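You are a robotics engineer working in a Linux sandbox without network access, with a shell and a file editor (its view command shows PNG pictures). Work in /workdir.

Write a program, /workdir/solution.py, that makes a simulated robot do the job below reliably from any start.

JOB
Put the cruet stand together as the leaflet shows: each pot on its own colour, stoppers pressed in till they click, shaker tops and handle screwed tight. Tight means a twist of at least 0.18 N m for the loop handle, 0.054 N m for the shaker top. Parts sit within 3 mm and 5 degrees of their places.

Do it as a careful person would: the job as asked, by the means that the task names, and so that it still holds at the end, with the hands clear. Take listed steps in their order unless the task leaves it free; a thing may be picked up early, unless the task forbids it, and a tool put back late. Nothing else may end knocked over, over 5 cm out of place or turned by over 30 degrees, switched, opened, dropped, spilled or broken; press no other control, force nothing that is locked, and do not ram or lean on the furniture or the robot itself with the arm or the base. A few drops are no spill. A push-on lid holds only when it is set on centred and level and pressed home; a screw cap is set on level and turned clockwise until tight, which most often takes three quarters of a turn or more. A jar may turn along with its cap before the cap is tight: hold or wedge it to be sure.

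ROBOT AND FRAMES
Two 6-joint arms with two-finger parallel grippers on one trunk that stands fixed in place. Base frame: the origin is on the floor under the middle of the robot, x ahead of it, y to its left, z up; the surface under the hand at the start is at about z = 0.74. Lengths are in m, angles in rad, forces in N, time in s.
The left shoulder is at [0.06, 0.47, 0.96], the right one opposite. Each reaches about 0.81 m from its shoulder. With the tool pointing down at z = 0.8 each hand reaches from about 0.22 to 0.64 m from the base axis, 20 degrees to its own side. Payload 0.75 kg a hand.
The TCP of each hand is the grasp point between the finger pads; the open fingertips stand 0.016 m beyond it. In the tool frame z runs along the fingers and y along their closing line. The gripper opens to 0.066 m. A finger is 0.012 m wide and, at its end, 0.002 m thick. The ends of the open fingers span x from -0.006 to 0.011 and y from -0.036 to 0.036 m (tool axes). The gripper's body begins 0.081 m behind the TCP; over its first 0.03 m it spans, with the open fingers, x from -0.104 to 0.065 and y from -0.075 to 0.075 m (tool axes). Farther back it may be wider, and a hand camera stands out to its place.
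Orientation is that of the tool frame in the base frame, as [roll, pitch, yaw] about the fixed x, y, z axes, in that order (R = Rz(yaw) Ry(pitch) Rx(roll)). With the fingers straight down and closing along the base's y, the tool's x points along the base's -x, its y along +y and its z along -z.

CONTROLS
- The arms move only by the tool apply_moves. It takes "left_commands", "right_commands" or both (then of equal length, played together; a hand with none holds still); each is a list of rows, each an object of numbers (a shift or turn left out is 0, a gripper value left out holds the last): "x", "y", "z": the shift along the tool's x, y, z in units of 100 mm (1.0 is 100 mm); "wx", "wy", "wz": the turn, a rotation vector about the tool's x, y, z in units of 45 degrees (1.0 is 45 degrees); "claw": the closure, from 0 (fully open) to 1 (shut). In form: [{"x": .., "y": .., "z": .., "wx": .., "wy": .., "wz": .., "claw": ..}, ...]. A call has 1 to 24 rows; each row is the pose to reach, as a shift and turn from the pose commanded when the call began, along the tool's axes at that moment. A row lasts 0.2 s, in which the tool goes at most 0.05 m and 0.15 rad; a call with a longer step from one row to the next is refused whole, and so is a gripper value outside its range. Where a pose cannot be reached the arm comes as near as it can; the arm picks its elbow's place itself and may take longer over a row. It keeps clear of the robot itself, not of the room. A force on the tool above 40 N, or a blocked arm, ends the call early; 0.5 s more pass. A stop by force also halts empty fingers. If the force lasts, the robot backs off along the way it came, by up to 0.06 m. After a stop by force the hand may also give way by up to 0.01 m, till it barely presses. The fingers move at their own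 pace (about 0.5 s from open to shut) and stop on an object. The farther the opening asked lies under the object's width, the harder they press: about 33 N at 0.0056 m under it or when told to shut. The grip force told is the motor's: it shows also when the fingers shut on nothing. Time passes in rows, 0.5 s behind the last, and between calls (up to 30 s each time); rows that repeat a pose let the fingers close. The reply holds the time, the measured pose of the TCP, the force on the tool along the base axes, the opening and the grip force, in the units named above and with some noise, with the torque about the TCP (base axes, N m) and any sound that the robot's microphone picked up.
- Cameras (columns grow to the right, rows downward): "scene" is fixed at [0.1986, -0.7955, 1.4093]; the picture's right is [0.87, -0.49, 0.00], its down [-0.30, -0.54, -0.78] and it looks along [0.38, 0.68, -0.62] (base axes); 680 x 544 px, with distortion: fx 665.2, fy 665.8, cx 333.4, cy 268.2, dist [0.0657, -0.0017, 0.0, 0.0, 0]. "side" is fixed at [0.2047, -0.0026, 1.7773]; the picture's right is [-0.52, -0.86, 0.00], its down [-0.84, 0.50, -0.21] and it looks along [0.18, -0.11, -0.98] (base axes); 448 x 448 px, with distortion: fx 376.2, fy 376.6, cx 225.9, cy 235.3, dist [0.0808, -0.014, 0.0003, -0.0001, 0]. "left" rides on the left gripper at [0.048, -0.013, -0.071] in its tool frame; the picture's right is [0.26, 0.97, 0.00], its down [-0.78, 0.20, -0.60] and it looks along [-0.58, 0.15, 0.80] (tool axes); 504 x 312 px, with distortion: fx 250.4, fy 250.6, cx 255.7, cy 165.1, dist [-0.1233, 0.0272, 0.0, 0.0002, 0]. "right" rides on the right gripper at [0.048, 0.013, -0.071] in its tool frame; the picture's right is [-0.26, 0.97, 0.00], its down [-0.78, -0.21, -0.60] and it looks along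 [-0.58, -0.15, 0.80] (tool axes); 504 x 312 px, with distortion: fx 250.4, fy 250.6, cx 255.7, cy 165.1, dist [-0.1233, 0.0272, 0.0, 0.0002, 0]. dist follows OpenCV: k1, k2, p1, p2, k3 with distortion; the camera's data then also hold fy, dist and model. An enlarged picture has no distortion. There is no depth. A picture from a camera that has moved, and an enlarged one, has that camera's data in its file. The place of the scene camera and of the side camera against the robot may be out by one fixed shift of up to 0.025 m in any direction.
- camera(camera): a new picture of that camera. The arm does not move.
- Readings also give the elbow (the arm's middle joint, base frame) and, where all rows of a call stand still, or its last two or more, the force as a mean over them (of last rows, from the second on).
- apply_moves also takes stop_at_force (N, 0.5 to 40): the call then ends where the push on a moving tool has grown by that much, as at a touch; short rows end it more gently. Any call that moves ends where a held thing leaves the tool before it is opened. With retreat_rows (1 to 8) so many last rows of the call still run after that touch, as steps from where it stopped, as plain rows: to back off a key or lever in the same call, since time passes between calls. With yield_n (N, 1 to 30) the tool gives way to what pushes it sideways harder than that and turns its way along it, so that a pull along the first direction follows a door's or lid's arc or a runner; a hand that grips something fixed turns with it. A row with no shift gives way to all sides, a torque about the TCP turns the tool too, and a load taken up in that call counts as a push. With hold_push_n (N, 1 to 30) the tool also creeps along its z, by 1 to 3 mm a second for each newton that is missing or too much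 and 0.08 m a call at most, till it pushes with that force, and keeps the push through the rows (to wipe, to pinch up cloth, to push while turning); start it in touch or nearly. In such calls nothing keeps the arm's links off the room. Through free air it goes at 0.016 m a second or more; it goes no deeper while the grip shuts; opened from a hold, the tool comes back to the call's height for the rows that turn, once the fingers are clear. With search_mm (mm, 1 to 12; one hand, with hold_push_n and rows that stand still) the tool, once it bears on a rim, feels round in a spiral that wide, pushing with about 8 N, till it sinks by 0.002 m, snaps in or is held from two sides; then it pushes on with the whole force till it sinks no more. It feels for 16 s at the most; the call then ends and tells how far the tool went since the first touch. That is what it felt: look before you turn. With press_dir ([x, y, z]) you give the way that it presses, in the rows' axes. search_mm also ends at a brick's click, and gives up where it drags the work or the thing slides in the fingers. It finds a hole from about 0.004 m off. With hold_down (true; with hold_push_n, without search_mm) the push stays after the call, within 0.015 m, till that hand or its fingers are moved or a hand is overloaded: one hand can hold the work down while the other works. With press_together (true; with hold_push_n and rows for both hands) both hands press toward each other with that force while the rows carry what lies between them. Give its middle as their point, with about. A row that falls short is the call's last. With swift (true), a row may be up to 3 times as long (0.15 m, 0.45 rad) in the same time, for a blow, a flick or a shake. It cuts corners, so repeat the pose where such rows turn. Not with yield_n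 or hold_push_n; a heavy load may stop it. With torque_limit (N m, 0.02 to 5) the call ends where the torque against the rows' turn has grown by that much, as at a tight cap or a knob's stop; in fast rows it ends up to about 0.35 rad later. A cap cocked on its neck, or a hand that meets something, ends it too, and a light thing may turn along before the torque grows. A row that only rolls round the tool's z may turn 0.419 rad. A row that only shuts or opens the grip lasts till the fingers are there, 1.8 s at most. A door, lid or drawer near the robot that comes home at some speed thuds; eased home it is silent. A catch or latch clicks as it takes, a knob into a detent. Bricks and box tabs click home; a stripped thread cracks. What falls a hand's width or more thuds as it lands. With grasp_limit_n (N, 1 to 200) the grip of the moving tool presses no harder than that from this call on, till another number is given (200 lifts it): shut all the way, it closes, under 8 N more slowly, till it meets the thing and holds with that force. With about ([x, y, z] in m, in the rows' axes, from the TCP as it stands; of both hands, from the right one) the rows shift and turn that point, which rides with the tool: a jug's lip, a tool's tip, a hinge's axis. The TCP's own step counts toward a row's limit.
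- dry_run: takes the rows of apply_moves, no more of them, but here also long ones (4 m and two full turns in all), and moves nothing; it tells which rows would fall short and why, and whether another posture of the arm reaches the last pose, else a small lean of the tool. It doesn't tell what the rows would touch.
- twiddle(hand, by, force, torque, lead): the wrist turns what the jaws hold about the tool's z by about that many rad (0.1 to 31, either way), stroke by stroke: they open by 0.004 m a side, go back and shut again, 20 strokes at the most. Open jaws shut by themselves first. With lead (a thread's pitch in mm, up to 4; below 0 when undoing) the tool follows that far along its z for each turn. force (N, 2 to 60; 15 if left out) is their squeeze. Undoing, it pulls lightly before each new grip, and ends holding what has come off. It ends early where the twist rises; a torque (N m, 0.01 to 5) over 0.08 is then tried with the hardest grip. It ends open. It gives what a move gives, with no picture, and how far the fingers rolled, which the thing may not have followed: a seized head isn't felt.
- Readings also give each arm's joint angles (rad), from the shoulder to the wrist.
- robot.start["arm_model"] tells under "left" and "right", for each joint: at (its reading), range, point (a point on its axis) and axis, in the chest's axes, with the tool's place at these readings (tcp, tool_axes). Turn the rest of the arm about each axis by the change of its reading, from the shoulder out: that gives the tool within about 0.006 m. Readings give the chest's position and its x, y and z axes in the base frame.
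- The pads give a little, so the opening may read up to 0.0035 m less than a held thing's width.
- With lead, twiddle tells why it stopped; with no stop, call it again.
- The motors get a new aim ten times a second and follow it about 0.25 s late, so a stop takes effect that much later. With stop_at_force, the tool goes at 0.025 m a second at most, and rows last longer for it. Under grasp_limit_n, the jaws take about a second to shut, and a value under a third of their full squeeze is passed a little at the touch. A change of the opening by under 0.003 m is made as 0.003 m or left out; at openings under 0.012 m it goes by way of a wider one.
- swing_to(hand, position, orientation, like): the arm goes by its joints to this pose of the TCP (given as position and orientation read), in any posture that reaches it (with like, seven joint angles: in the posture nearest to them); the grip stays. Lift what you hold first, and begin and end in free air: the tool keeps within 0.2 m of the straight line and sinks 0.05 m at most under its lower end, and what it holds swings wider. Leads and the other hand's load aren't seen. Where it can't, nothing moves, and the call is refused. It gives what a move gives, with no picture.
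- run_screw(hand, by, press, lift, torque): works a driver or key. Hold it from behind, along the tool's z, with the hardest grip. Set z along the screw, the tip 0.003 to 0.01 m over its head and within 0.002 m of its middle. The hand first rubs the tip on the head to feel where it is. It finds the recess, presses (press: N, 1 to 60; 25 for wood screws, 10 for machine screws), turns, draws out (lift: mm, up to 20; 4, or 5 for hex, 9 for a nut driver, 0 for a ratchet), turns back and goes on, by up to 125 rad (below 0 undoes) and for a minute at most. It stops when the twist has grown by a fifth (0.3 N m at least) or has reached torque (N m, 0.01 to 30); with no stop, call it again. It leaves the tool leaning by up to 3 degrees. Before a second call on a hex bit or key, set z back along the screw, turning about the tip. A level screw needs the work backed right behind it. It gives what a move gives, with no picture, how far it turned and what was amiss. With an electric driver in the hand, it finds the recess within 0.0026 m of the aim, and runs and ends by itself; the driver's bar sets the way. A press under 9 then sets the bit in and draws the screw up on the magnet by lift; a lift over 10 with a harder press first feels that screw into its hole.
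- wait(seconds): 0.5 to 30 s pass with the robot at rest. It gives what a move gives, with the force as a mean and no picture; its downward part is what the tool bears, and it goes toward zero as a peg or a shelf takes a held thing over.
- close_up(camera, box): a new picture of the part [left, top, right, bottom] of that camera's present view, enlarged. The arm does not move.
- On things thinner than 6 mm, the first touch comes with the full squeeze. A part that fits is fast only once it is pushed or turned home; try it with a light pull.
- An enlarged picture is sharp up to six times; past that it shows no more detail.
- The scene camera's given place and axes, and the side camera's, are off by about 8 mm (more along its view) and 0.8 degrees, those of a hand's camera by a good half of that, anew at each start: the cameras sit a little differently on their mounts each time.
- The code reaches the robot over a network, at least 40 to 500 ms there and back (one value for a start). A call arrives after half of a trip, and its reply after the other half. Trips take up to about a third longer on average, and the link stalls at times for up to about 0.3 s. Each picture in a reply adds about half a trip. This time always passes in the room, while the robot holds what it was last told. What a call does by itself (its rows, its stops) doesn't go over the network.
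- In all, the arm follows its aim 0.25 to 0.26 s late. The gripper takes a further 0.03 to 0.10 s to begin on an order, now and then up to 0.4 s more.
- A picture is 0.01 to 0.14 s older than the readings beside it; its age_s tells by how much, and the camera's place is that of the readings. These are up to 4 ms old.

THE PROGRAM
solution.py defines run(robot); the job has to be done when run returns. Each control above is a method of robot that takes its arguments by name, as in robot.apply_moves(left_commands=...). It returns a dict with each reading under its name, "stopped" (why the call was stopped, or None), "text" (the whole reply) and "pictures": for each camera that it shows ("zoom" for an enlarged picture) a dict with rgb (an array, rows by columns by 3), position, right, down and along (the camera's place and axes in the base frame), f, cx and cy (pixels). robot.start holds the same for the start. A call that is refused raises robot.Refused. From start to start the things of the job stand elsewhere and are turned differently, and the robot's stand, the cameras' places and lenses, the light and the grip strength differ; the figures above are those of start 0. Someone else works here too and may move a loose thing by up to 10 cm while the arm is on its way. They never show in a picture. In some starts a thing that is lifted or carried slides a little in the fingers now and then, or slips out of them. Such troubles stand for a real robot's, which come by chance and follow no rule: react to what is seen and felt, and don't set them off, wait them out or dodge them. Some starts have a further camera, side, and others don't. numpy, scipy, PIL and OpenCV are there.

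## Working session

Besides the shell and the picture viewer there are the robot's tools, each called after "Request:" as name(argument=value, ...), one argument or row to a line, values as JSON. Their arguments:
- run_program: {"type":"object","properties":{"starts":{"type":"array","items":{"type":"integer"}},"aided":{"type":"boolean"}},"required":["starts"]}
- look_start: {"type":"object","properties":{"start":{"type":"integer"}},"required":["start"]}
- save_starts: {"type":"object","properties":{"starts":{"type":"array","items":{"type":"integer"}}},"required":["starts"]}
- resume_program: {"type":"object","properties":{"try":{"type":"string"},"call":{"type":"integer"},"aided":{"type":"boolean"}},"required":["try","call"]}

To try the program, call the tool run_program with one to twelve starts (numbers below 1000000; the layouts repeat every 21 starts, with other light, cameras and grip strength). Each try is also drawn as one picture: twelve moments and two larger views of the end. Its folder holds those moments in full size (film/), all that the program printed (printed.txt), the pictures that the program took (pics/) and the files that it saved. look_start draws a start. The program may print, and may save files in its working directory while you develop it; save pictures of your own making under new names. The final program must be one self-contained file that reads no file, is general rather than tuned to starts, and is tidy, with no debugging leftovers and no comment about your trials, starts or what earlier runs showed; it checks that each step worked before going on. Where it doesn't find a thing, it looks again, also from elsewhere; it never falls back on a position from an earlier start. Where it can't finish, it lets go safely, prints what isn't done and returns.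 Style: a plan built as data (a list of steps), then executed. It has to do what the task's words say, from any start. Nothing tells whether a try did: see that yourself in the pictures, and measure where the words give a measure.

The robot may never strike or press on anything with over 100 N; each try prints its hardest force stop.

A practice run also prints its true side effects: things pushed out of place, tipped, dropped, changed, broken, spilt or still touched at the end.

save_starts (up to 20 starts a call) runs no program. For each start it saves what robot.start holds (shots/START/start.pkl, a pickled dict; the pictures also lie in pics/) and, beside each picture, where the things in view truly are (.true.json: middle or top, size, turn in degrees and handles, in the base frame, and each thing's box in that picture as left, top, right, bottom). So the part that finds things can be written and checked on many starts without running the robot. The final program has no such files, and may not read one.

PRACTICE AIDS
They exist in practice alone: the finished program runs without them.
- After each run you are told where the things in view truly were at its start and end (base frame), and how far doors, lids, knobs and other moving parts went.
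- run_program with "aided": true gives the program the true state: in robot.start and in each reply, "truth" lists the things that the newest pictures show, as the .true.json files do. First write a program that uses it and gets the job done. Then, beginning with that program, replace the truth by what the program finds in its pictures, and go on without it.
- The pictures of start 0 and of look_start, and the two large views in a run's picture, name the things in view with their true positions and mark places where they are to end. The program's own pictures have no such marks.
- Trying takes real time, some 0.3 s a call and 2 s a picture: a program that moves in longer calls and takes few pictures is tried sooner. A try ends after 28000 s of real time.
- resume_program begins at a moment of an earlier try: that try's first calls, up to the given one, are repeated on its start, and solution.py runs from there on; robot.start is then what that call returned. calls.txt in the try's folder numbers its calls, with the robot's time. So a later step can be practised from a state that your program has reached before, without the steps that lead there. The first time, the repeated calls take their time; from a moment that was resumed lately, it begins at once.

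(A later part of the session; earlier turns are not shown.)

```bash
cd /workdir; cat src/a_math.py src/b_arm.py
```

```text
import collections
import copy
import functools

import cv2
import numpy as np
from scipy import ndimage
from scipy.spatial import ConvexHull
from scipy.spatial.transform import Rotation

MM = 0.001
DEG = np.pi / 180
TABLE = 0.74
EX, EY, EZ = np.eye(3)
AZIMUTHS = np.arange(36) * 10 * DEG


LOG = []


def log(*a):
    for sink in LOG: sink(*a)


class Trouble(Exception):
    """A step did not work out; the text says what was seen or felt."""


class Lost(Trouble):
    def __init__(self, thing):
        super().__init__('the %s is not where it was expected' % thing.name)
        self.thing = thing


# ------------------------------------------------------------------ geometry

def unit(v):
    v = np.asarray(v, float)
    return v / (np.linalg.norm(v, axis=-1, keepdims=True) + 1e-12)


def wrap(angle):
    return (angle + np.pi) % (2 * np.pi) - np.pi


def pose(shift=(0, 0, 0), turn=(0, 0, 0)):
    """4 x 4 transform(s) from shift(s) and rotation vector(s)."""
    shift, turn = np.broadcast_arrays(np.asarray(shift, float), np.asarray(turn, float))
    T = np.zeros(shift.shape[:-1] + (4, 4))
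    T[..., :3, :3] = Rotation.from_rotvec(np.array(turn).reshape(-1, 3)).as_matrix().reshape(T[..., :3, :3].shape)
    T[..., :3, 3] = shift
    T[..., 3, 3] = 1
    return T


def spin(axis, angle):
    return pose(turn=np.asarray(angle, float)[..., None] * axis)


def nudge(six):
    return pose(six[..., :3], six[..., 3:])


def gap_between(A, B):
    """Shift and rotation vector that lead from A to B, in A's axes."""
    D = np.linalg.inv(A) @ B
    turn = Rotation.from_matrix(D[..., :3, :3].reshape(-1, 3, 3)).as_rotvec()
    return np.concatenate([D[..., :3, 3], turn.reshape(D.shape[:-2] + (3,))], -1)


def carry(T, points):
    return points @ np.swapaxes(T[..., :3, :3], -1, -2) + T[..., None, :3, 3]


def raised(T, height):
    return pose(np.asarray(height, float)[..., None] * EZ) @ T


def heading(v):
    return np.arctan2(v[..., 1], v[..., 0])


def lean(T):
    return np.arccos(np.clip(T[..., 2, 2], -1, 1))


def plumb(T, point, height):
    """T stood upright at this height, with a point of it kept over the same spot."""
    return pose((*carry(T, point[None])[0, :2], height), EZ * heading(T[:3, 0]))


def leeway(T, frame, shifts, turns):
    """Covariance of a nudge of T, from spreads along (mm) and about (degrees) the axes of frame."""
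    effect = gap_between(T, frame @ nudge(np.eye(6) * 1e-4) @ np.linalg.inv(frame) @ T) / 1e-4
    spread = np.r_[np.broadcast_to(shifts, 3) * MM, np.broadcast_to(turns, 3) * DEG]
    return effect.T * spread ** 2 @ effect


def tool_pose(point, azimuth, tilt=0.0, roll=0.0):
    """Fingers down, swung by tilt toward azimuth; with no roll the camera is on the trailing side."""
    return pose(point) @ spin(EZ, azimuth) @ spin(EY, np.pi - np.asarray(tilt)) @ spin(EZ, roll)


# ---------------------------------------------------------------- kinematics

SHOULDER = {'left': np.array([0.06, 0.47, 0.96]), 'right': np.array([0.06, -0.47, 0.96])}
JOINT_SIGN = {'left': np.array([-1, 1, 1, -1, 1, -1]), 'right': np.ones(6)}
UPPER_ARM, ELBOW_CRANK, FOREARM, HAND = 0.30585, 0.19595, 0.3, 0.1997
JOINT_LOW = np.array([-2.0, -1.6, 0.2, -2.8, -1.7, -2.82])
JOINT_HIGH = np.array([2.0, 1.22, 2.55, 2.8, 2.05, 2.82])


def forward(shoulder, q):
    """Tool pose, and each joint's axis and a point on it."""
    q = np.asarray(q, float)
    waist = pose(shoulder, q[..., :1] * EZ)
    upper = waist @ spin(EY, q[..., 1] + ELBOW_CRANK)
    elbow = upper @ pose(UPPER_ARM * EZ, (q[..., 2:3] - ELBOW_CRANK) * EY)
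    forearm = elbow @ pose(FOREARM * EZ, q[..., 3:4] * EZ)
    wrist = forearm @ spin(EY, q[..., 4])
    tool = wrist @ pose(HAND * EZ, q[..., 5:] * EZ)
    links = (waist, 2), (upper, 1), (elbow, 1), (forearm, 2), (wrist, 1), (tool, 2)
    return tool, np.stack([T[..., :3, k] for T, k in links], -2), np.stack([T[..., :3, 3] for T, _ in links], -2)


def refine(shoulder, q, T):
    """Rounded joint readings, sharpened by the tool pose T that was read with them."""
    tool, axes, points = forward(shoulder, q)
    J = np.hstack([np.cross(axes, tool[:3, 3] - points), axes])
    miss = (gap_between(tool, T).reshape(2, 3) @ tool[:3, :3].T).ravel()
    weighted = J * np.repeat([100, 3], 3)
    return q + np.linalg.solve(weighted @ J.T + 0.5 * np.eye(6), weighted @ miss)


def inverse(shoulder, T):
    """Joint angles with the elbow up and the wrist bent forward; the elbow reads 0 where T is too far."""
    w = T[..., :3, 3] - HAND * T[..., :3, 2] - shoulder
    cosine = ((w * w).sum(-1) - UPPER_ARM ** 2 - FOREARM ** 2) / (2 * UPPER_ARM * FOREARM)
    bend = np.arccos(np.clip(cosine, -1, 1))
    waist = heading(w)
    upper = (np.arctan2(np.hypot(w[..., 0], w[..., 1]), w[..., 2])
             - np.arctan2(FOREARM * np.sin(bend), UPPER_ARM + FOREARM * np.cos(bend)))
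    M = spin(EY, -upper - bend) @ spin(EZ, -waist) @ T
    return np.stack([waist, upper - ELBOW_CRANK, np.where(cosine < 1, bend + ELBOW_CRANK, 0),
                     np.arctan2(M[..., 1, 2], M[..., 0, 2]), np.arccos(np.clip(M[..., 2, 2], -1, 1)),
                     np.arctan2(M[..., 2, 1], -M[..., 2, 0])], -1)
from a_math import *


GIVE = np.array([0.3, 0.19, 0.28, 0.4, 0.4, 0]) * DEG


def camera_frame(picture):
    axes = np.stack([picture['right'], picture['down'], picture['along']], 1)
    return pose(picture['position'], Rotation.from_matrix(axes).as_rotvec())


class Arm:
    """One arm, driven in true joint angles, with its sag and joint play taken out of the commands."""

    def __init__(self, robot, side):
        self.robot, self.side = robot, side
        self.errors = np.zeros(15)
        self.slack, self.trim = np.zeros(6), np.zeros(6)
        self.read(robot.start)
        self.first_picture = robot.start['pictures'][side]
        self.told_mount = np.linalg.inv(forward(SHOULDER[side], self.reading)[0]) @ camera_frame(self.first_picture)
        self.sent, self.snaps, self.biases = self.reading, 0, []
        self.load = self.hold = self.pinch = self.grasp = self.source = None

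    def read(self, reply):
        side = self.side
        T = pose(reply[side + '_position'], Rotation.from_euler('xyz', reply[side + '_orientation']).as_rotvec())
        self.reading = refine(SHOULDER[side], np.delete(reply[side + '_joint angles'], 2) * JOINT_SIGN[side], T)
        self.gap = reply[side + '_finger_gap']
        self.twist = reply[side + '_torque'][2]
        self.force = np.array(reply[side + '_force'])

    @property
    def offset(self):
        return self.errors[:6]

    @property
    def shoulder(self):
        return SHOULDER[self.side] + self.errors[6:9]

    @property
    def bias(self):
        """As held things have shown it: how far the middle of the pads lies aside, and the camera ahead."""
        return np.clip(np.median(self.biases or [(0, 0)], 0), -3 * MM, 3 * MM)

    @property
    def mount(self):
        return self.told_mount @ nudge(self.errors[9:]) @ pose(self.bias[1] * EZ)

    @property
    def pads(self):
        return self.bias[0] * EY

    @property
    def q(self):
        return self.reading + self.offset

    @property
    def tool(self):
        return self.place(self.q)

    def place(self, q):
        return forward(self.shoulder, q)[0]

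    def solve(self, T):
        return inverse(self.shoulder, T)

    def aim(self, q, slack):
        """The command under which the joints come to rest at the reading q."""
        wrist, tip = np.linalg.norm(forward(np.zeros(3), q)[2][4:, :2], axis=1)
        droop = 2.16 * wrist + 0.8 * tip - 0.28
        sag = np.array([0, droop, 0.58, 0, 1.5 * (tip - wrist), 0])
        play = np.array([0.27, 0.18 + 0.48 * droop, 0.38, 0.1, 0.06, 0.22])
        return q + (play * slack - sag) * DEG

    def call(self, name, **arguments):
        reply = getattr(self.robot, name)(**arguments)
        self.read(reply)
        self.snaps += 'snap' in str(reply.get('heard'))
        log('    STOPPED', self.side, reply['stopped'], self.force) if reply['stopped'] else None
        log('    HEARD', reply.get('heard')) if reply.get('heard') else None
        if reply['stopped']:
            self.sent, self.slack, self.trim = self.reading, np.zeros(6), np.zeros(6)
        if self.load and self.gap < self.grasp.width - 5 * MM:
            thing, self.load = self.load, None
            thing.pose = self.tool @ self.hold
            raise Lost(thing)
        return reply

    def follow(self, path, step=0.04, claw=None, rest=0, pressed=False, strain=None, **options):
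        """Go through these joint angles; returns why the robot stopped early, if it did.

        A pressed arm is held back by something, so its command is not where its readings suggest."""
        q, slack, legs = self.sent if pressed else self.reading, self.slack, []
        last = first = self.aim(q, slack)
        for goal in np.reshape(path, (-1, 6)) - self.offset:
            way = goal - q if strain is None else strain
            slack = np.where(np.abs(way) > 0.04 * DEG, np.sign(way), slack)
            line = self.place(np.linspace(q, goal, 9))
            pace = np.linalg.norm(gap_between(line[:-1], line[1:]).reshape(-1, 2, 3), axis=2).max(0) * 8
            for between in np.linspace(q, goal, int(max(pace[0] / step, pace[1] / 0.135)) + 2)[1:]:
                command = self.aim(between, slack)
                hop = np.linalg.norm(gap_between(*self.place([last, command])).reshape(2, 3), axis=1)
                legs += [(c, slack) for c in np.linspace(last, command, int(max(hop / (0.049, 0.148))) + 2)[1:]]
                last = command
            q = goal
        legs, self.sent = legs + legs[-1:] * rest, q
        while legs:
            batch, legs = legs[:24], legs[24:]
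            moves = gap_between(self.place(first), self.place([c for c, _ in batch]))
            first, self.slack = batch[-1]
            stopped = self.rows(moves, claw, **options)
            if stopped:
                return stopped
        return None

    def rows(self, moves, claw=None, **options):
        scaled = np.reshape(moves, (-1, 6)) / np.repeat([0.1, np.pi / 4], 3)
        rows = [dict(zip(('x', 'y', 'z', 'wx', 'wy', 'wz'), map(float, row))) for row in scaled]
        if claw is not None:
            rows = [dict(row, claw=float(claw)) for row in rows]
        return self.call('apply_moves', **{self.side + '_commands': rows}, **options)['stopped']

    def line(self, goal, step=0.02, **options):
        """Straight to this pose of the tool."""
        start = self.place(self.sent + self.offset) if options.get('pressed') else self.tool
        way = gap_between(start, goal)
        count = int(max(np.linalg.norm(way[:3]) / step, np.linalg.norm(way[3:]) / 0.12)) + 1
        path = self.solve(start @ nudge(np.linspace(0, 1, count + 1)[1:, None] * way))
        return self.follow(np.unwrap(np.vstack([self.q, path]), axis=0)[1:], step * 1.2, **options)

    def settle(self, goal, point, within, tries=3):
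        """Bring a point that rides with the tool over where it would be with the tool at goal.

        The big joints have much play, so the last millimetres are made up without turning them back."""
        point = np.append(point, 1)
        for attempt in range(tries):
            now = self.tool
            miss, turn = ((goal - now) @ point)[:3], now[:3, :3] @ gap_between(now, goal)[3:]
            if np.linalg.norm(miss * (1, 1, 0.6)) > 3.5 * MM or np.linalg.norm(turn) > 1.6 * DEG:
                self.line(goal)
            elif np.linalg.norm(miss[:2]) > within:
                _, axes, points = forward(self.shoulder, self.q)
                weights = 1 / np.r_[np.array([0.3, 0.3, 2]) * MM, [0.8 * DEG] * 3]
                J = np.hstack([np.cross(axes, (now @ point)[:3] - points), axes]) * weights
                for _ in range(3):
                    change = np.linalg.solve(J @ J.T + np.eye(6) / (1.2 * DEG) ** 2, J @ (np.r_[miss, turn] * weights))
                    J[:3] *= (change * self.slack >= 0)[:3, None]
                self.follow(self.q + 0.75 * change)
            else:
                break
        return ((goal - self.tool) @ point)[:3]

    def lift(self, height, step=0.02, **options):
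        return self.line(raised(self.tool, height), step, **options)

    def roll(self, angle, pace, **options):
        """Turn the last joint alone; what the arm presses with stays on."""
        moves = np.linspace(0, angle, int(abs(angle) / pace) + 2)[1:, None] * np.eye(6)[5]
        stopped = self.rows(moves, **options)
        self.sent = np.append(self.sent[:5], self.reading[5])
        return stopped

    def idle_twist(self):
        """What the wrist's own friction reads as when it turns clockwise in free air."""
        twists = []
        for _ in range(5):
            self.roll(5 * DEG, 0.1)
            twists.append(self.twist)
        return np.median(twists[1:])

    def press(self, goal, newtons):
        """Bear straight down with about this force, keeping the tool over goal and turned like it."""
        now = self.tool
        level = self.q + wrap(self.solve(raised(goal, now[2, 3] - goal[2, 3])) - self.q)
        _, axes, points = forward(self.shoulder, self.q)
        strain = GIVE * (np.cross(axes, now[:3, 3] - points) @ (-newtons * EZ))
        self.trim += 0.6 * (level - self.q)
        return self.follow(level + strain + self.trim, 0.006, pressed=True, strain=strain)

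    def relax(self):
        """Stop pressing: bring the command back to where the arm is."""
        way = gap_between(*self.place([self.aim(self.sent, self.slack), self.aim(self.reading, 0)]))
        self.sent, self.slack, self.trim = self.reading, np.zeros(6), np.zeros(6)
        count = int(max(np.linalg.norm(way.reshape(2, 3), axis=1) / (0.045, 0.14))) + 1
        self.rows(np.linspace(0, 1, count + 1)[1:, None] * way)

    def jaws(self, gap, **options):
        self.rows(np.zeros(6), np.clip(1 - gap / 0.066, 0, 1), **options)
```

```bash
cd /workdir; cat src/c_shape.py src/e_plan.py
```

```text
from b_arm import *


# -------------------------------------------------------------------- shapes

def thinned(rows, count):
    """About count of the rows, evenly spread but with no regular stride."""
    return rows[np.arange(len(rows)) * 0.618034 % 1 * len(rows) < count]


class Shape:
    """Turned pieces, each a profile of (radius, height) in mm that runs from the foot outward and up.

    A piece is (profile, frame, creases): creases lists the corners that show as a line."""

    def __init__(self, *pieces, lines=(), solids=(), step=1.6):
        self.shiny, self.round, self.flat = False, len(pieces) == 1, len(pieces) > 2
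        rows, cones = [], []
        for profile, frame, creases in pieces:
            profile = np.array(profile, float)
            run = np.diff(profile, axis=0)
            normal = unit(run[:, ::-1] * (1, -1))
            closed = np.allclose(profile[0], profile[-1])
            for i, ((r, z), (dr, dz)) in enumerate(zip(profile, run)):
                cones.append(np.r_[frame[:3, 3], frame[:3, 2], np.array([r, z, dr, dz]) * MM])
                convex = run[i - 1, 0] * dz - run[i - 1, 1] * dr > 0
                if r > 0 and (i or closed) and (convex or i in creases):
                    a = np.linspace(0, 2 * np.pi, int(2 * np.pi * r / step) + 6, endpoint=False)
                    rows.append(self.edge(frame, a, (r, z), None, normal[i - 1], normal[i], 0, i in creases))
                if normal[i, 0] > 0.05:
                    count = int(round(np.hypot(dr, dz) / step))
                    for t in (np.arange(count) + 0.5) / max(count, 1):
                        rows.append(self.edge(frame, np.arange(48) * np.pi / 24, profile[i] + t * run[i],
                                              unit(run[i]), normal[i], normal[i], np.pi / 48, False))
        for a, b in np.array(lines, float).reshape(-1, 2, 3):
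            points = np.linspace(a, b, int(np.linalg.norm(b - a) / step) + 2)[1:-1] * MM
            rows.append(np.hstack([points, np.tile(np.r_[unit(b - a), EZ, EZ, 2], (len(points), 1))]))
        rows = np.vstack(rows)
        self.points, self.tangents, self.faces = rows[:, :3], rows[:, 3:6], rows[:, 6:12].reshape(-1, 2, 3)
        self.crease, self.ruled = rows[:, 12] > 0, rows[:, 12] > 1
        self.levels = (self.faces * self.points[:, None]).sum(2)
        self.cones = np.array(cones)
        self.middle = EZ * (self.points[:, 2].min() + self.points[:, 2].max()) / 2
        self.radius = np.linalg.norm(self.points - self.middle, axis=1).max()
        walls = self.cones[self.cones[:, 9] > 1.1 * MM]
        self.solids = np.vstack([walls, np.reshape(solids, (-1, 10))])
        self.skin = self.points[np.unique(np.round(self.points / (self.radius / 6)), axis=0, return_index=True)[1]]
        inward = np.where(self.ruled[:, None], self.middle - self.points, -self.faces.sum(1))
        self.core = thinned(self.points + min(4 * MM, self.radius / 5) * unit(inward), 24)

    @staticmethod
    def edge(frame, a, at, along, before, after, half, crease):
        def swept(v, angle):
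            return np.stack([v[0] * np.cos(angle), v[0] * np.sin(angle), v[1] + 0 * angle], 1) @ frame[:3, :3].T
        tangent = swept((1, 0), a + np.pi / 2) if along is None else swept(along, a)
        return np.hstack([swept(at, a) * MM + frame[:3, 3], tangent, swept(before, a - half),
                          swept(after, a + half), np.full((len(a), 1), crease)])

    def outline(self, eye, up):
        """Points and tangents of the edges that show from eye, in the shape's own frame."""
        facing = self.faces @ eye - self.levels
        front = facing > 0
        marked = (front[:, 0] != front[:, 1]) | (self.crease & front.any(1))
        if self.shiny:
            # Where polished metal mirrors the table it hardly shows; what shows is the part that mirrors the room.
            bright = front & (2 * facing * (self.faces @ up) > ((eye - self.points) @ up)[:, None])
            marked = (bright[:, 0] != bright[:, 1]) | self.ruled
        pick = thinned(np.flatnonzero(marked), 600)
        pick = pick[~self.hides(eye, self.points[pick] + 0.15 * MM * unit(self.faces[pick].sum(1)))]
        return self.points[pick], self.tangents[pick]

    def rests(self):
        """The poses in which the shape can stay put on the table, with its middle over the origin."""
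        if self.flat:
            return [np.eye(4)]
        section = (self.points - self.middle)[:, ::2]
        hull, poses = section[ConvexHull(section).vertices], []
        for a, b in zip(hull, np.roll(hull, 1, 0)):
            along = unit(b - a)
            down = unit(a - (a @ along) * along)
            if down[0] > -1e-3 and a @ along < -2 * MM and b @ along > 2 * MM:
                poses.append(pose((0, 0, a @ down), EY * np.arctan2(down[0], -down[1])) @ pose(-self.middle))
        return sorted(poses, key=lean)

    def leaning(self, angle):
        """The shape tipped by this angle, with its middle over the origin and its lowest point on the table."""
        T = spin(EY, angle) @ pose(-self.middle)
        return raised(T, -carry(T, self.points)[:, 2].min())

    def polished(self):
        twin = copy.copy(self)
        twin.shiny = True
        return twin

    def hides(self, eye, points):
        length = np.linalg.norm(points - eye, axis=1)[:, None]
        ray = (points - eye) / length
        start, axis = eye - self.cones[:, :3], self.cones[:, 3:6]
        r0, z0, dr, dz = self.cones[:, 6:].T
        height, climb = (start * axis).sum(1), ray @ axis.T
        u0, u1 = r0 * dz + dr * (height - z0), dr * climb
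        rr, rd, dd = (start ** 2).sum(1) - height ** 2, ray @ start.T - height * climb, 1 - climb ** 2
        a, b, c = dz ** 2 * dd - u1 ** 2, dz ** 2 * rd - u0 * u1, dz ** 2 * rr - u0 ** 2
        flat = np.abs(dz) < 1e-9
        square = np.where(flat, 0, b * b - a * c)
        hit = np.zeros(len(points), bool)
        for sign in (1, -1):
            t = (sign * np.sqrt(np.abs(square)) - b) / np.where(np.abs(a) < 1e-20, 1e-20, a)
            r, z = np.sqrt(np.abs(rr + 2 * t * rd + t * t * dd)) - r0, height + t * climb - z0
            share = (r * dr + z * dz) / (dr * dr + dz * dz)
            hit |= ((square >= 0) & (t > 0) & (t < length - 0.5 * MM) & (np.abs(share - 0.5) <= 0.5)
                    & (np.abs(r * dz - z * dr) < 1e-8)).any(1)
        return hit


def piece(profile, creases=(), at=(0, 0, 0), turn=(0, 0, 0)):
    return profile, pose(np.array(at) * MM, turn), creases


def rod(start, end, radius):
    way = np.subtract(end, start)
    return np.r_[np.array(start) * MM, unit(way), radius * MM, 0, 0, np.linalg.norm(way) * MM]


def around(index, radius=56.0):
    return radius * np.cos(index * np.pi / 3), radius * np.sin(index * np.pi / 3), 0


def finger_skin():
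    """Points round a finger, in the tool frame and counted from its pad."""
    sections = np.array([(-75, -27, 36, 9, 35), (-57, -27, 39, 8, 32), (-48, -25, 30, 8, 29), (-34, -20, 24.5, 6, 22),
                         (-8, -10.5, 15, 4, 11), (16, -4, 7.5, 1.5, 2.5)])
    points = []
    for z in np.r_[-75:-8:9, -8:17:4]:
        back, front, inner, outer = (np.interp(z, sections[:, 0], column) for column in sections.T[1:])
        across = np.interp((0, 0.1, 0.3, 0.55, 0.8, 0.98, 1), (0, 1), (back, front))
        points += [(x, y, z) for x, y in zip(across, np.r_[inner, outer * np.array([0.7, 1, 1, 1, 0.75]), 1.5])]
    return np.array(points) * MM


FINGER_SKIN = finger_skin()
# The finger as the camera sees it: two convex pieces between three rings of corners.
FINGER_RINGS = np.array([[(-5, 0, 16), (-3, 2.5, 16), (8, 2.5, 16), (7, 0, 16)],
                         [(-12, 2, -14), (-8, 12, -14), (14, 17, -14), (16, 1, -14)],
                         [(-25, 6, -52), (-20, 29, -52), (24, 34, -52), (28, 8, -52)]]) * MM
FINGER_FACES = [ConvexHull(np.vstack(FINGER_RINGS[k:k + 2])).equations for k in range(2)]
WELLS = ('brown', 'green', 'white', 'yellow', 'black', 'red')
WELL_RADIUS = (22.2, 22.2, 19.2, 19.2, 19.2, 22.2)
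LOOP_HEIGHT = 117
BOARD = np.array([(99.8, 25.8, 9.5), (-99.8, 25.8, 9.5), (-99.8, -25.8, 9.5), (99.8, -25.8, 9.5)])
# Place along the board, radius and height of the rest's peg and of its sockets.
KNOBS = ((-76.2, 3.8, 29.5), (-24, 10.9, 22), (26, 10.9, 22), (76, 10.9, 22))
TUBE = np.stack([21 + 4 * np.cos(np.arange(21) * np.pi / 10), 4 * np.sin(np.arange(21) * np.pi / 10)], 1).round(9)
SHAPES = {
    'base': Shape(piece([(0, 0), (85.45, 0), (85.45, 11), (84.45, 12), (0, 12)]),
                  piece([(4, 12), (4, 73), (3, 74), (0, 74)]),
                  *[piece([(r + 1.4, 16), (r + 0.1, 14), (0, 14)], (1,), around(i)) for i, r in enumerate(WELL_RADIUS)],
                  step=2.5),
    'gallery': Shape(piece([(0, 0), (10.5, 0), (10.5, 19.2), (9.7, 20), (5.4, 20), (4.6, 19.2), (4.6, 2)], (5,)),
                     *[piece([(r + 0.3, 0), (r + 2.65, 0), (r + 2.65, 7.3), (r + 2.45, 7.5), (r + 0.9, 7.5),
                              (r + 0.3, 6.9), (r + 0.3, 0)], (), around(i)) for i, r in enumerate(WELL_RADIUS)],
                     lines=[carry(spin(EZ, i * np.pi / 3), np.array([(10, y, 7), (53 - r, y, 7)]))
                            for i, r in enumerate(WELL_RADIUS) for y in (-2.8, 2.8)],
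                     solids=[rod((0, 0, 3.5), np.add(around(i, 36), (0, 0, 3.5)), 3.5) for i in range(6)], step=2.5),
    'collar': Shape(piece([(4.6, 1.3), (5.9, 0), (9.15, 0), (10, 0.85), (10, 29.15), (9.15, 30), (5.9, 30), (4.6, 28.7),
                           (4.6, 1.3)], (0, 3, 4, 7)), step=1.2),
    'cruet': Shape(piece([(0, 0), (20.3, 0), (21.1, 0.8), (21.1, 69), (10.95, 91.6), (10.95, 107.4), (10.35, 108),
                          (8, 108), (7.1, 107.1), (7.1, 80)], (8,))),
    'shaker': Shape(piece([(0, 0), (16.9, 0), (18.1, 1.2), (18.1, 51.8), (17.2, 52.6), (14.3, 52.6), (14.3, 60),
                           (13.3, 61), (11.4, 61), (11.1, 60.7), (11.1, 30)], (9,))),
    'crock': Shape(piece([(0, 0), (17.1, 0), (18.1, 1), (18.1, 51.7), (17.8, 52), (15.5, 52), (14.75, 51.25),
                          (14.75, 4)], (6,))),
    'liner': Shape(piece([(0, 0), (12.85, 0), (14.1, 1.25), (14.1, 42), (18, 42), (18, 50.6), (17.6, 51), (12.15, 51),
                          (11, 49.85), (11, 4)], (8,))),
    'lid': Shape(piece([(0, 0), (10.2, 0), (10.2, 6.4), (18.1, 6.4), (18.1, 8.9), (5.3, 11), (7.1, 14.3), (7.1, 23.4),
                        (3.9, 27), (0, 27)], (8,)), step=1.2),
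    'top': Shape(piece([(0, 0), (18.05, 0), (18.05, 10.15), (15.6, 16.4), (10.1, 20), (0, 20)], (3, 4)), step=1.2),
    'stopper': Shape(piece([(0, 0), (4.9, 0), (6.35, 1.45), (6.35, 11.1), (9.75, 11.1), (10.45, 11.8), (10.45, 14.1),
                            (9.75, 14.8), (7.1, 14.8), (10, 20.1), (10, 30.1), (6.2, 35), (0, 35)], (11,)), step=1),
    'handle': Shape(piece([(0, 0), (12, 0), (12.2, 0.2), (12.2, 4.8), (12, 5), (8.5, 5), (6.55, 96), (0, 96)]),
                    piece(TUBE, (), (0, 0, LOOP_HEIGHT), EY * np.pi / 2),
                    solids=[rod((-4, 0, LOOP_HEIGHT), (4, 0, LOOP_HEIGHT), 22)]),
    'rest': Shape(*[piece([(r, 9.5), (r, h), (7, h), (7, 9.5)], (1, 2), (x, 0, 0)) for x, r, h in KNOBS[1:]],
                  *[piece([(r, 9.5), (r, h), (0, h)], (), (x, 0, 0)) for x, r, h in KNOBS[:1]],
                  lines=np.stack([BOARD, np.roll(BOARD, 1, 0)], 1), step=2.5,
                  solids=[rod((-100, y, 5), (100, y, 5), 5.5) for y in np.linspace(-21.5, 21.5, 6)]),
}
from d_view import *


# ------------------------------------------------------------------ planning

class Thing:
    """A part of the kit or of its surroundings; pose is None while it is not known where it is."""

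    def __init__(self, name, kind, colour):
        self.name, self.kind, self.colour, self.shape = name, kind, colour, SHAPES[kind]
        self.pose = None
        self.doubtful = self.strayed = self.stuck = self.fitted = self.fast = False
        self.host = self.guide = self.socket = self.entry = None

    @property
    def seat(self):
        """Where the thing belongs on its host."""
        return self.host.pose @ pose(self.socket)

    @property
    def mouth(self):
        """Where the thing is when, on its way down, it first meets its guide."""
        return self.guide.pose @ pose((*self.socket[:2], self.entry + (self.seat - self.guide.pose)[2, 3]))

    @property
    def middle(self):
        return carry(self.pose, self.shape.middle[None])[0]

    @property
    def skin(self):
        return carry(self.pose, self.shape.skin)


def block(xs, ys, zs):
    return np.stack(np.meshgrid(xs, ys, zs), -1).reshape(-1, 3) * MM


BODY_SKIN = np.vstack([block((-19, 19), np.linspace(-75, 75, 9), (-76, -110)),
                       block((0,), np.linspace(-66, 66, 8), (-76,)),
                       block((38, 62), (-22, 0, 22), (-68, -100)),
                       block((-104, -83, -62, -41), (-24, 0, 24), (-81,)),
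                       block((-104,), (-24, 24), (-105, -130)),
                       block((-40, 40), (-40, 40), (-135, -170, -210))])
# The robot's own trunk, and the plinth under it, whose straight front is taken as part of a very wide circle.
ROBOT = np.array([rod((0, 0, 0), (0, 0, 1500), 150), rod((-20000, 0, 0), (-20000, 0, 845), 20188)])


def hand_skin(gap):
    """Points on the gripper, and the distance that each is to keep."""
    finger = FINGER_SKIN + (0, gap / 2, 0)
    points = np.vstack([finger, finger * (1, -1, 1), BODY_SKIN])
    return points, np.interp(points[:, 2], (-0.1, -0.06, 0.01), (0.008, 0.002, 0))


def solids_of(shape, T):
    return np.hstack([carry(T, shape.solids[:, :3]), shape.solids[:, 3:6] @ T[:3, :3].T, shape.solids[:, 6:]])


def room(points, keep, solids, horizon=0.04):
    """For each set of points (sets x points x 3), how far it stays from the solids, up to horizon."""
    flat = points.reshape(-1, 3)
    free = np.full(len(flat), horizon)
    for start, axis, (r0, z0, dr, dz) in zip(solids[:, :3], solids[:, 3:6], solids[:, 6:]):
        middle, extent = start + axis * (z0 + dz / 2), np.abs(axis) * dz / 2 + max(r0, r0 + dr) + horizon
        near = np.flatnonzero(np.abs(flat[:, 0] - middle[0]) < extent[0])
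        near = near[(np.abs(flat[near, 1:] - middle[1:]) < extent[1:]).all(1)]
        if len(near):
            away = flat[near] - middle
            z = away @ axis
            side = np.sqrt(np.abs((away * away).sum(1) - z * z)) - r0 - dr * np.clip(z / dz + 0.5, 0, 1)
            end = np.abs(z) - dz / 2
            distance = np.where((side > 0) & (end > 0), np.hypot(side, end), np.maximum(side, end))
            free[near] = np.minimum(free[near], distance)
    return (free.reshape(points.shape[:-1]) - keep).min(-1)


def ease(q):
    """How far the joints are from their limits, from a stretched elbow and from a straight wrist."""
    limits = np.minimum(q - JOINT_LOW, JOINT_HIGH - q).min(-1)
    return np.minimum(limits, np.minimum(q[..., 2] - 0.45, q[..., 4] - 0.2))


class Space:
    """What a hand keeps clear of: solids, a ground that rises where nothing is known, and poses that have failed."""

    def __init__(self, solids, ground, shunned):
        self.solids, self.ground, self.shunned = np.vstack([ROBOT, solids]), ground, shunned

    def headroom(self, points, keep):
        return (points[..., 2] - self.ground(points) - keep).min(-1)


def burden(arm, tools, gap, space, rise=0.03):
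    """Cost of standing at each of these tool poses; infinite where the arm cannot or the hand would touch."""
    q = arm.solve(tools)
    margin = np.minimum(ease(q), ease(arm.solve(raised(tools, rise))))
    cost = np.full(margin.shape, np.inf)
    able = margin > 0
    skin, keep = hand_skin(gap)
    able[able] = space.headroom(carry(tools[able], skin), 2 * keep) > 0.8 * MM
    able[able] = room(carry(tools[able], BODY_SKIN - 0.03 * EZ), 0.008, ROBOT) > 0
    clearance = room(carry(tools[able], skin), keep, space.solids, 0.025)
    cost[able] = np.where(clearance > 0, 3 * np.exp(-margin[able] / 0.15) + 3 * np.exp(-np.abs(clearance) / 0.003)
                          + 0.05 * q[able][..., 3] ** 2 + 0.02 * q[able][..., 5] ** 2, np.inf)
    for failed in space.shunned if able.any() else ():
        cost[able] += 5 * np.exp(-((gap_between(failed, tools[able]) / np.repeat([0.03, 0.6], 3)) ** 2).sum(-1))
    return cost


def route(arm, start, goal, space, load):
    """Joint angles that lead from start to goal, up, over and down again."""
    skin, keep = hand_skin(arm.gap)
    skin, keep = np.vstack([skin, load]), np.r_[keep, np.zeros(len(load))]

    def clearance(points):
        return np.minimum(room(points, keep, space.solids), space.headroom(points, keep))

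    def ladder(q):
        rungs = [q]
        for above in arm.solve(raised(arm.place(q), np.arange(1, 6) * 0.028)):
            if ease(above) < -0.05 or np.abs(above - rungs[-1]).max() > 0.5:
                break
            rungs.append(above)
        return rungs + [rungs[-1] - (0, 0.1 * k, 0, 0, 0, 0) for k in range(1, 8)]

    up, down = ladder(start), ladder(goal)
    for i, j in sorted(np.ndindex(len(up), len(down)), key=lambda pair: sum(pair) + 0.2 * abs(pair[0] - pair[1])):
        ends = carry(arm.place([up[i], down[j]]), skin)
        length = max(np.linalg.norm(ends[1] - ends[0], axis=1).max(), 0.15 * np.abs(up[i] - down[j]).max())
        if ends[..., 2].min() < TABLE + min(0.115, 0.6 * length) or clearance(ends).min() <= 0:
            continue
        share = np.linspace(0, 1, int(length / 0.012) + 3)
        wanted = np.minimum(0.022, (clearance(ends) + 0.5 * length * np.stack([share, 1 - share], 1)).min(1) - 2 * MM)
        if (clearance(carry(arm.place(up[i] + share[:, None] * (down[j] - up[i])), skin)) > wanted).all():
            return np.array(up[1:i + 1] + down[j::-1])
    raise Trouble('there is no free way for the %s arm' % arm.side)
```

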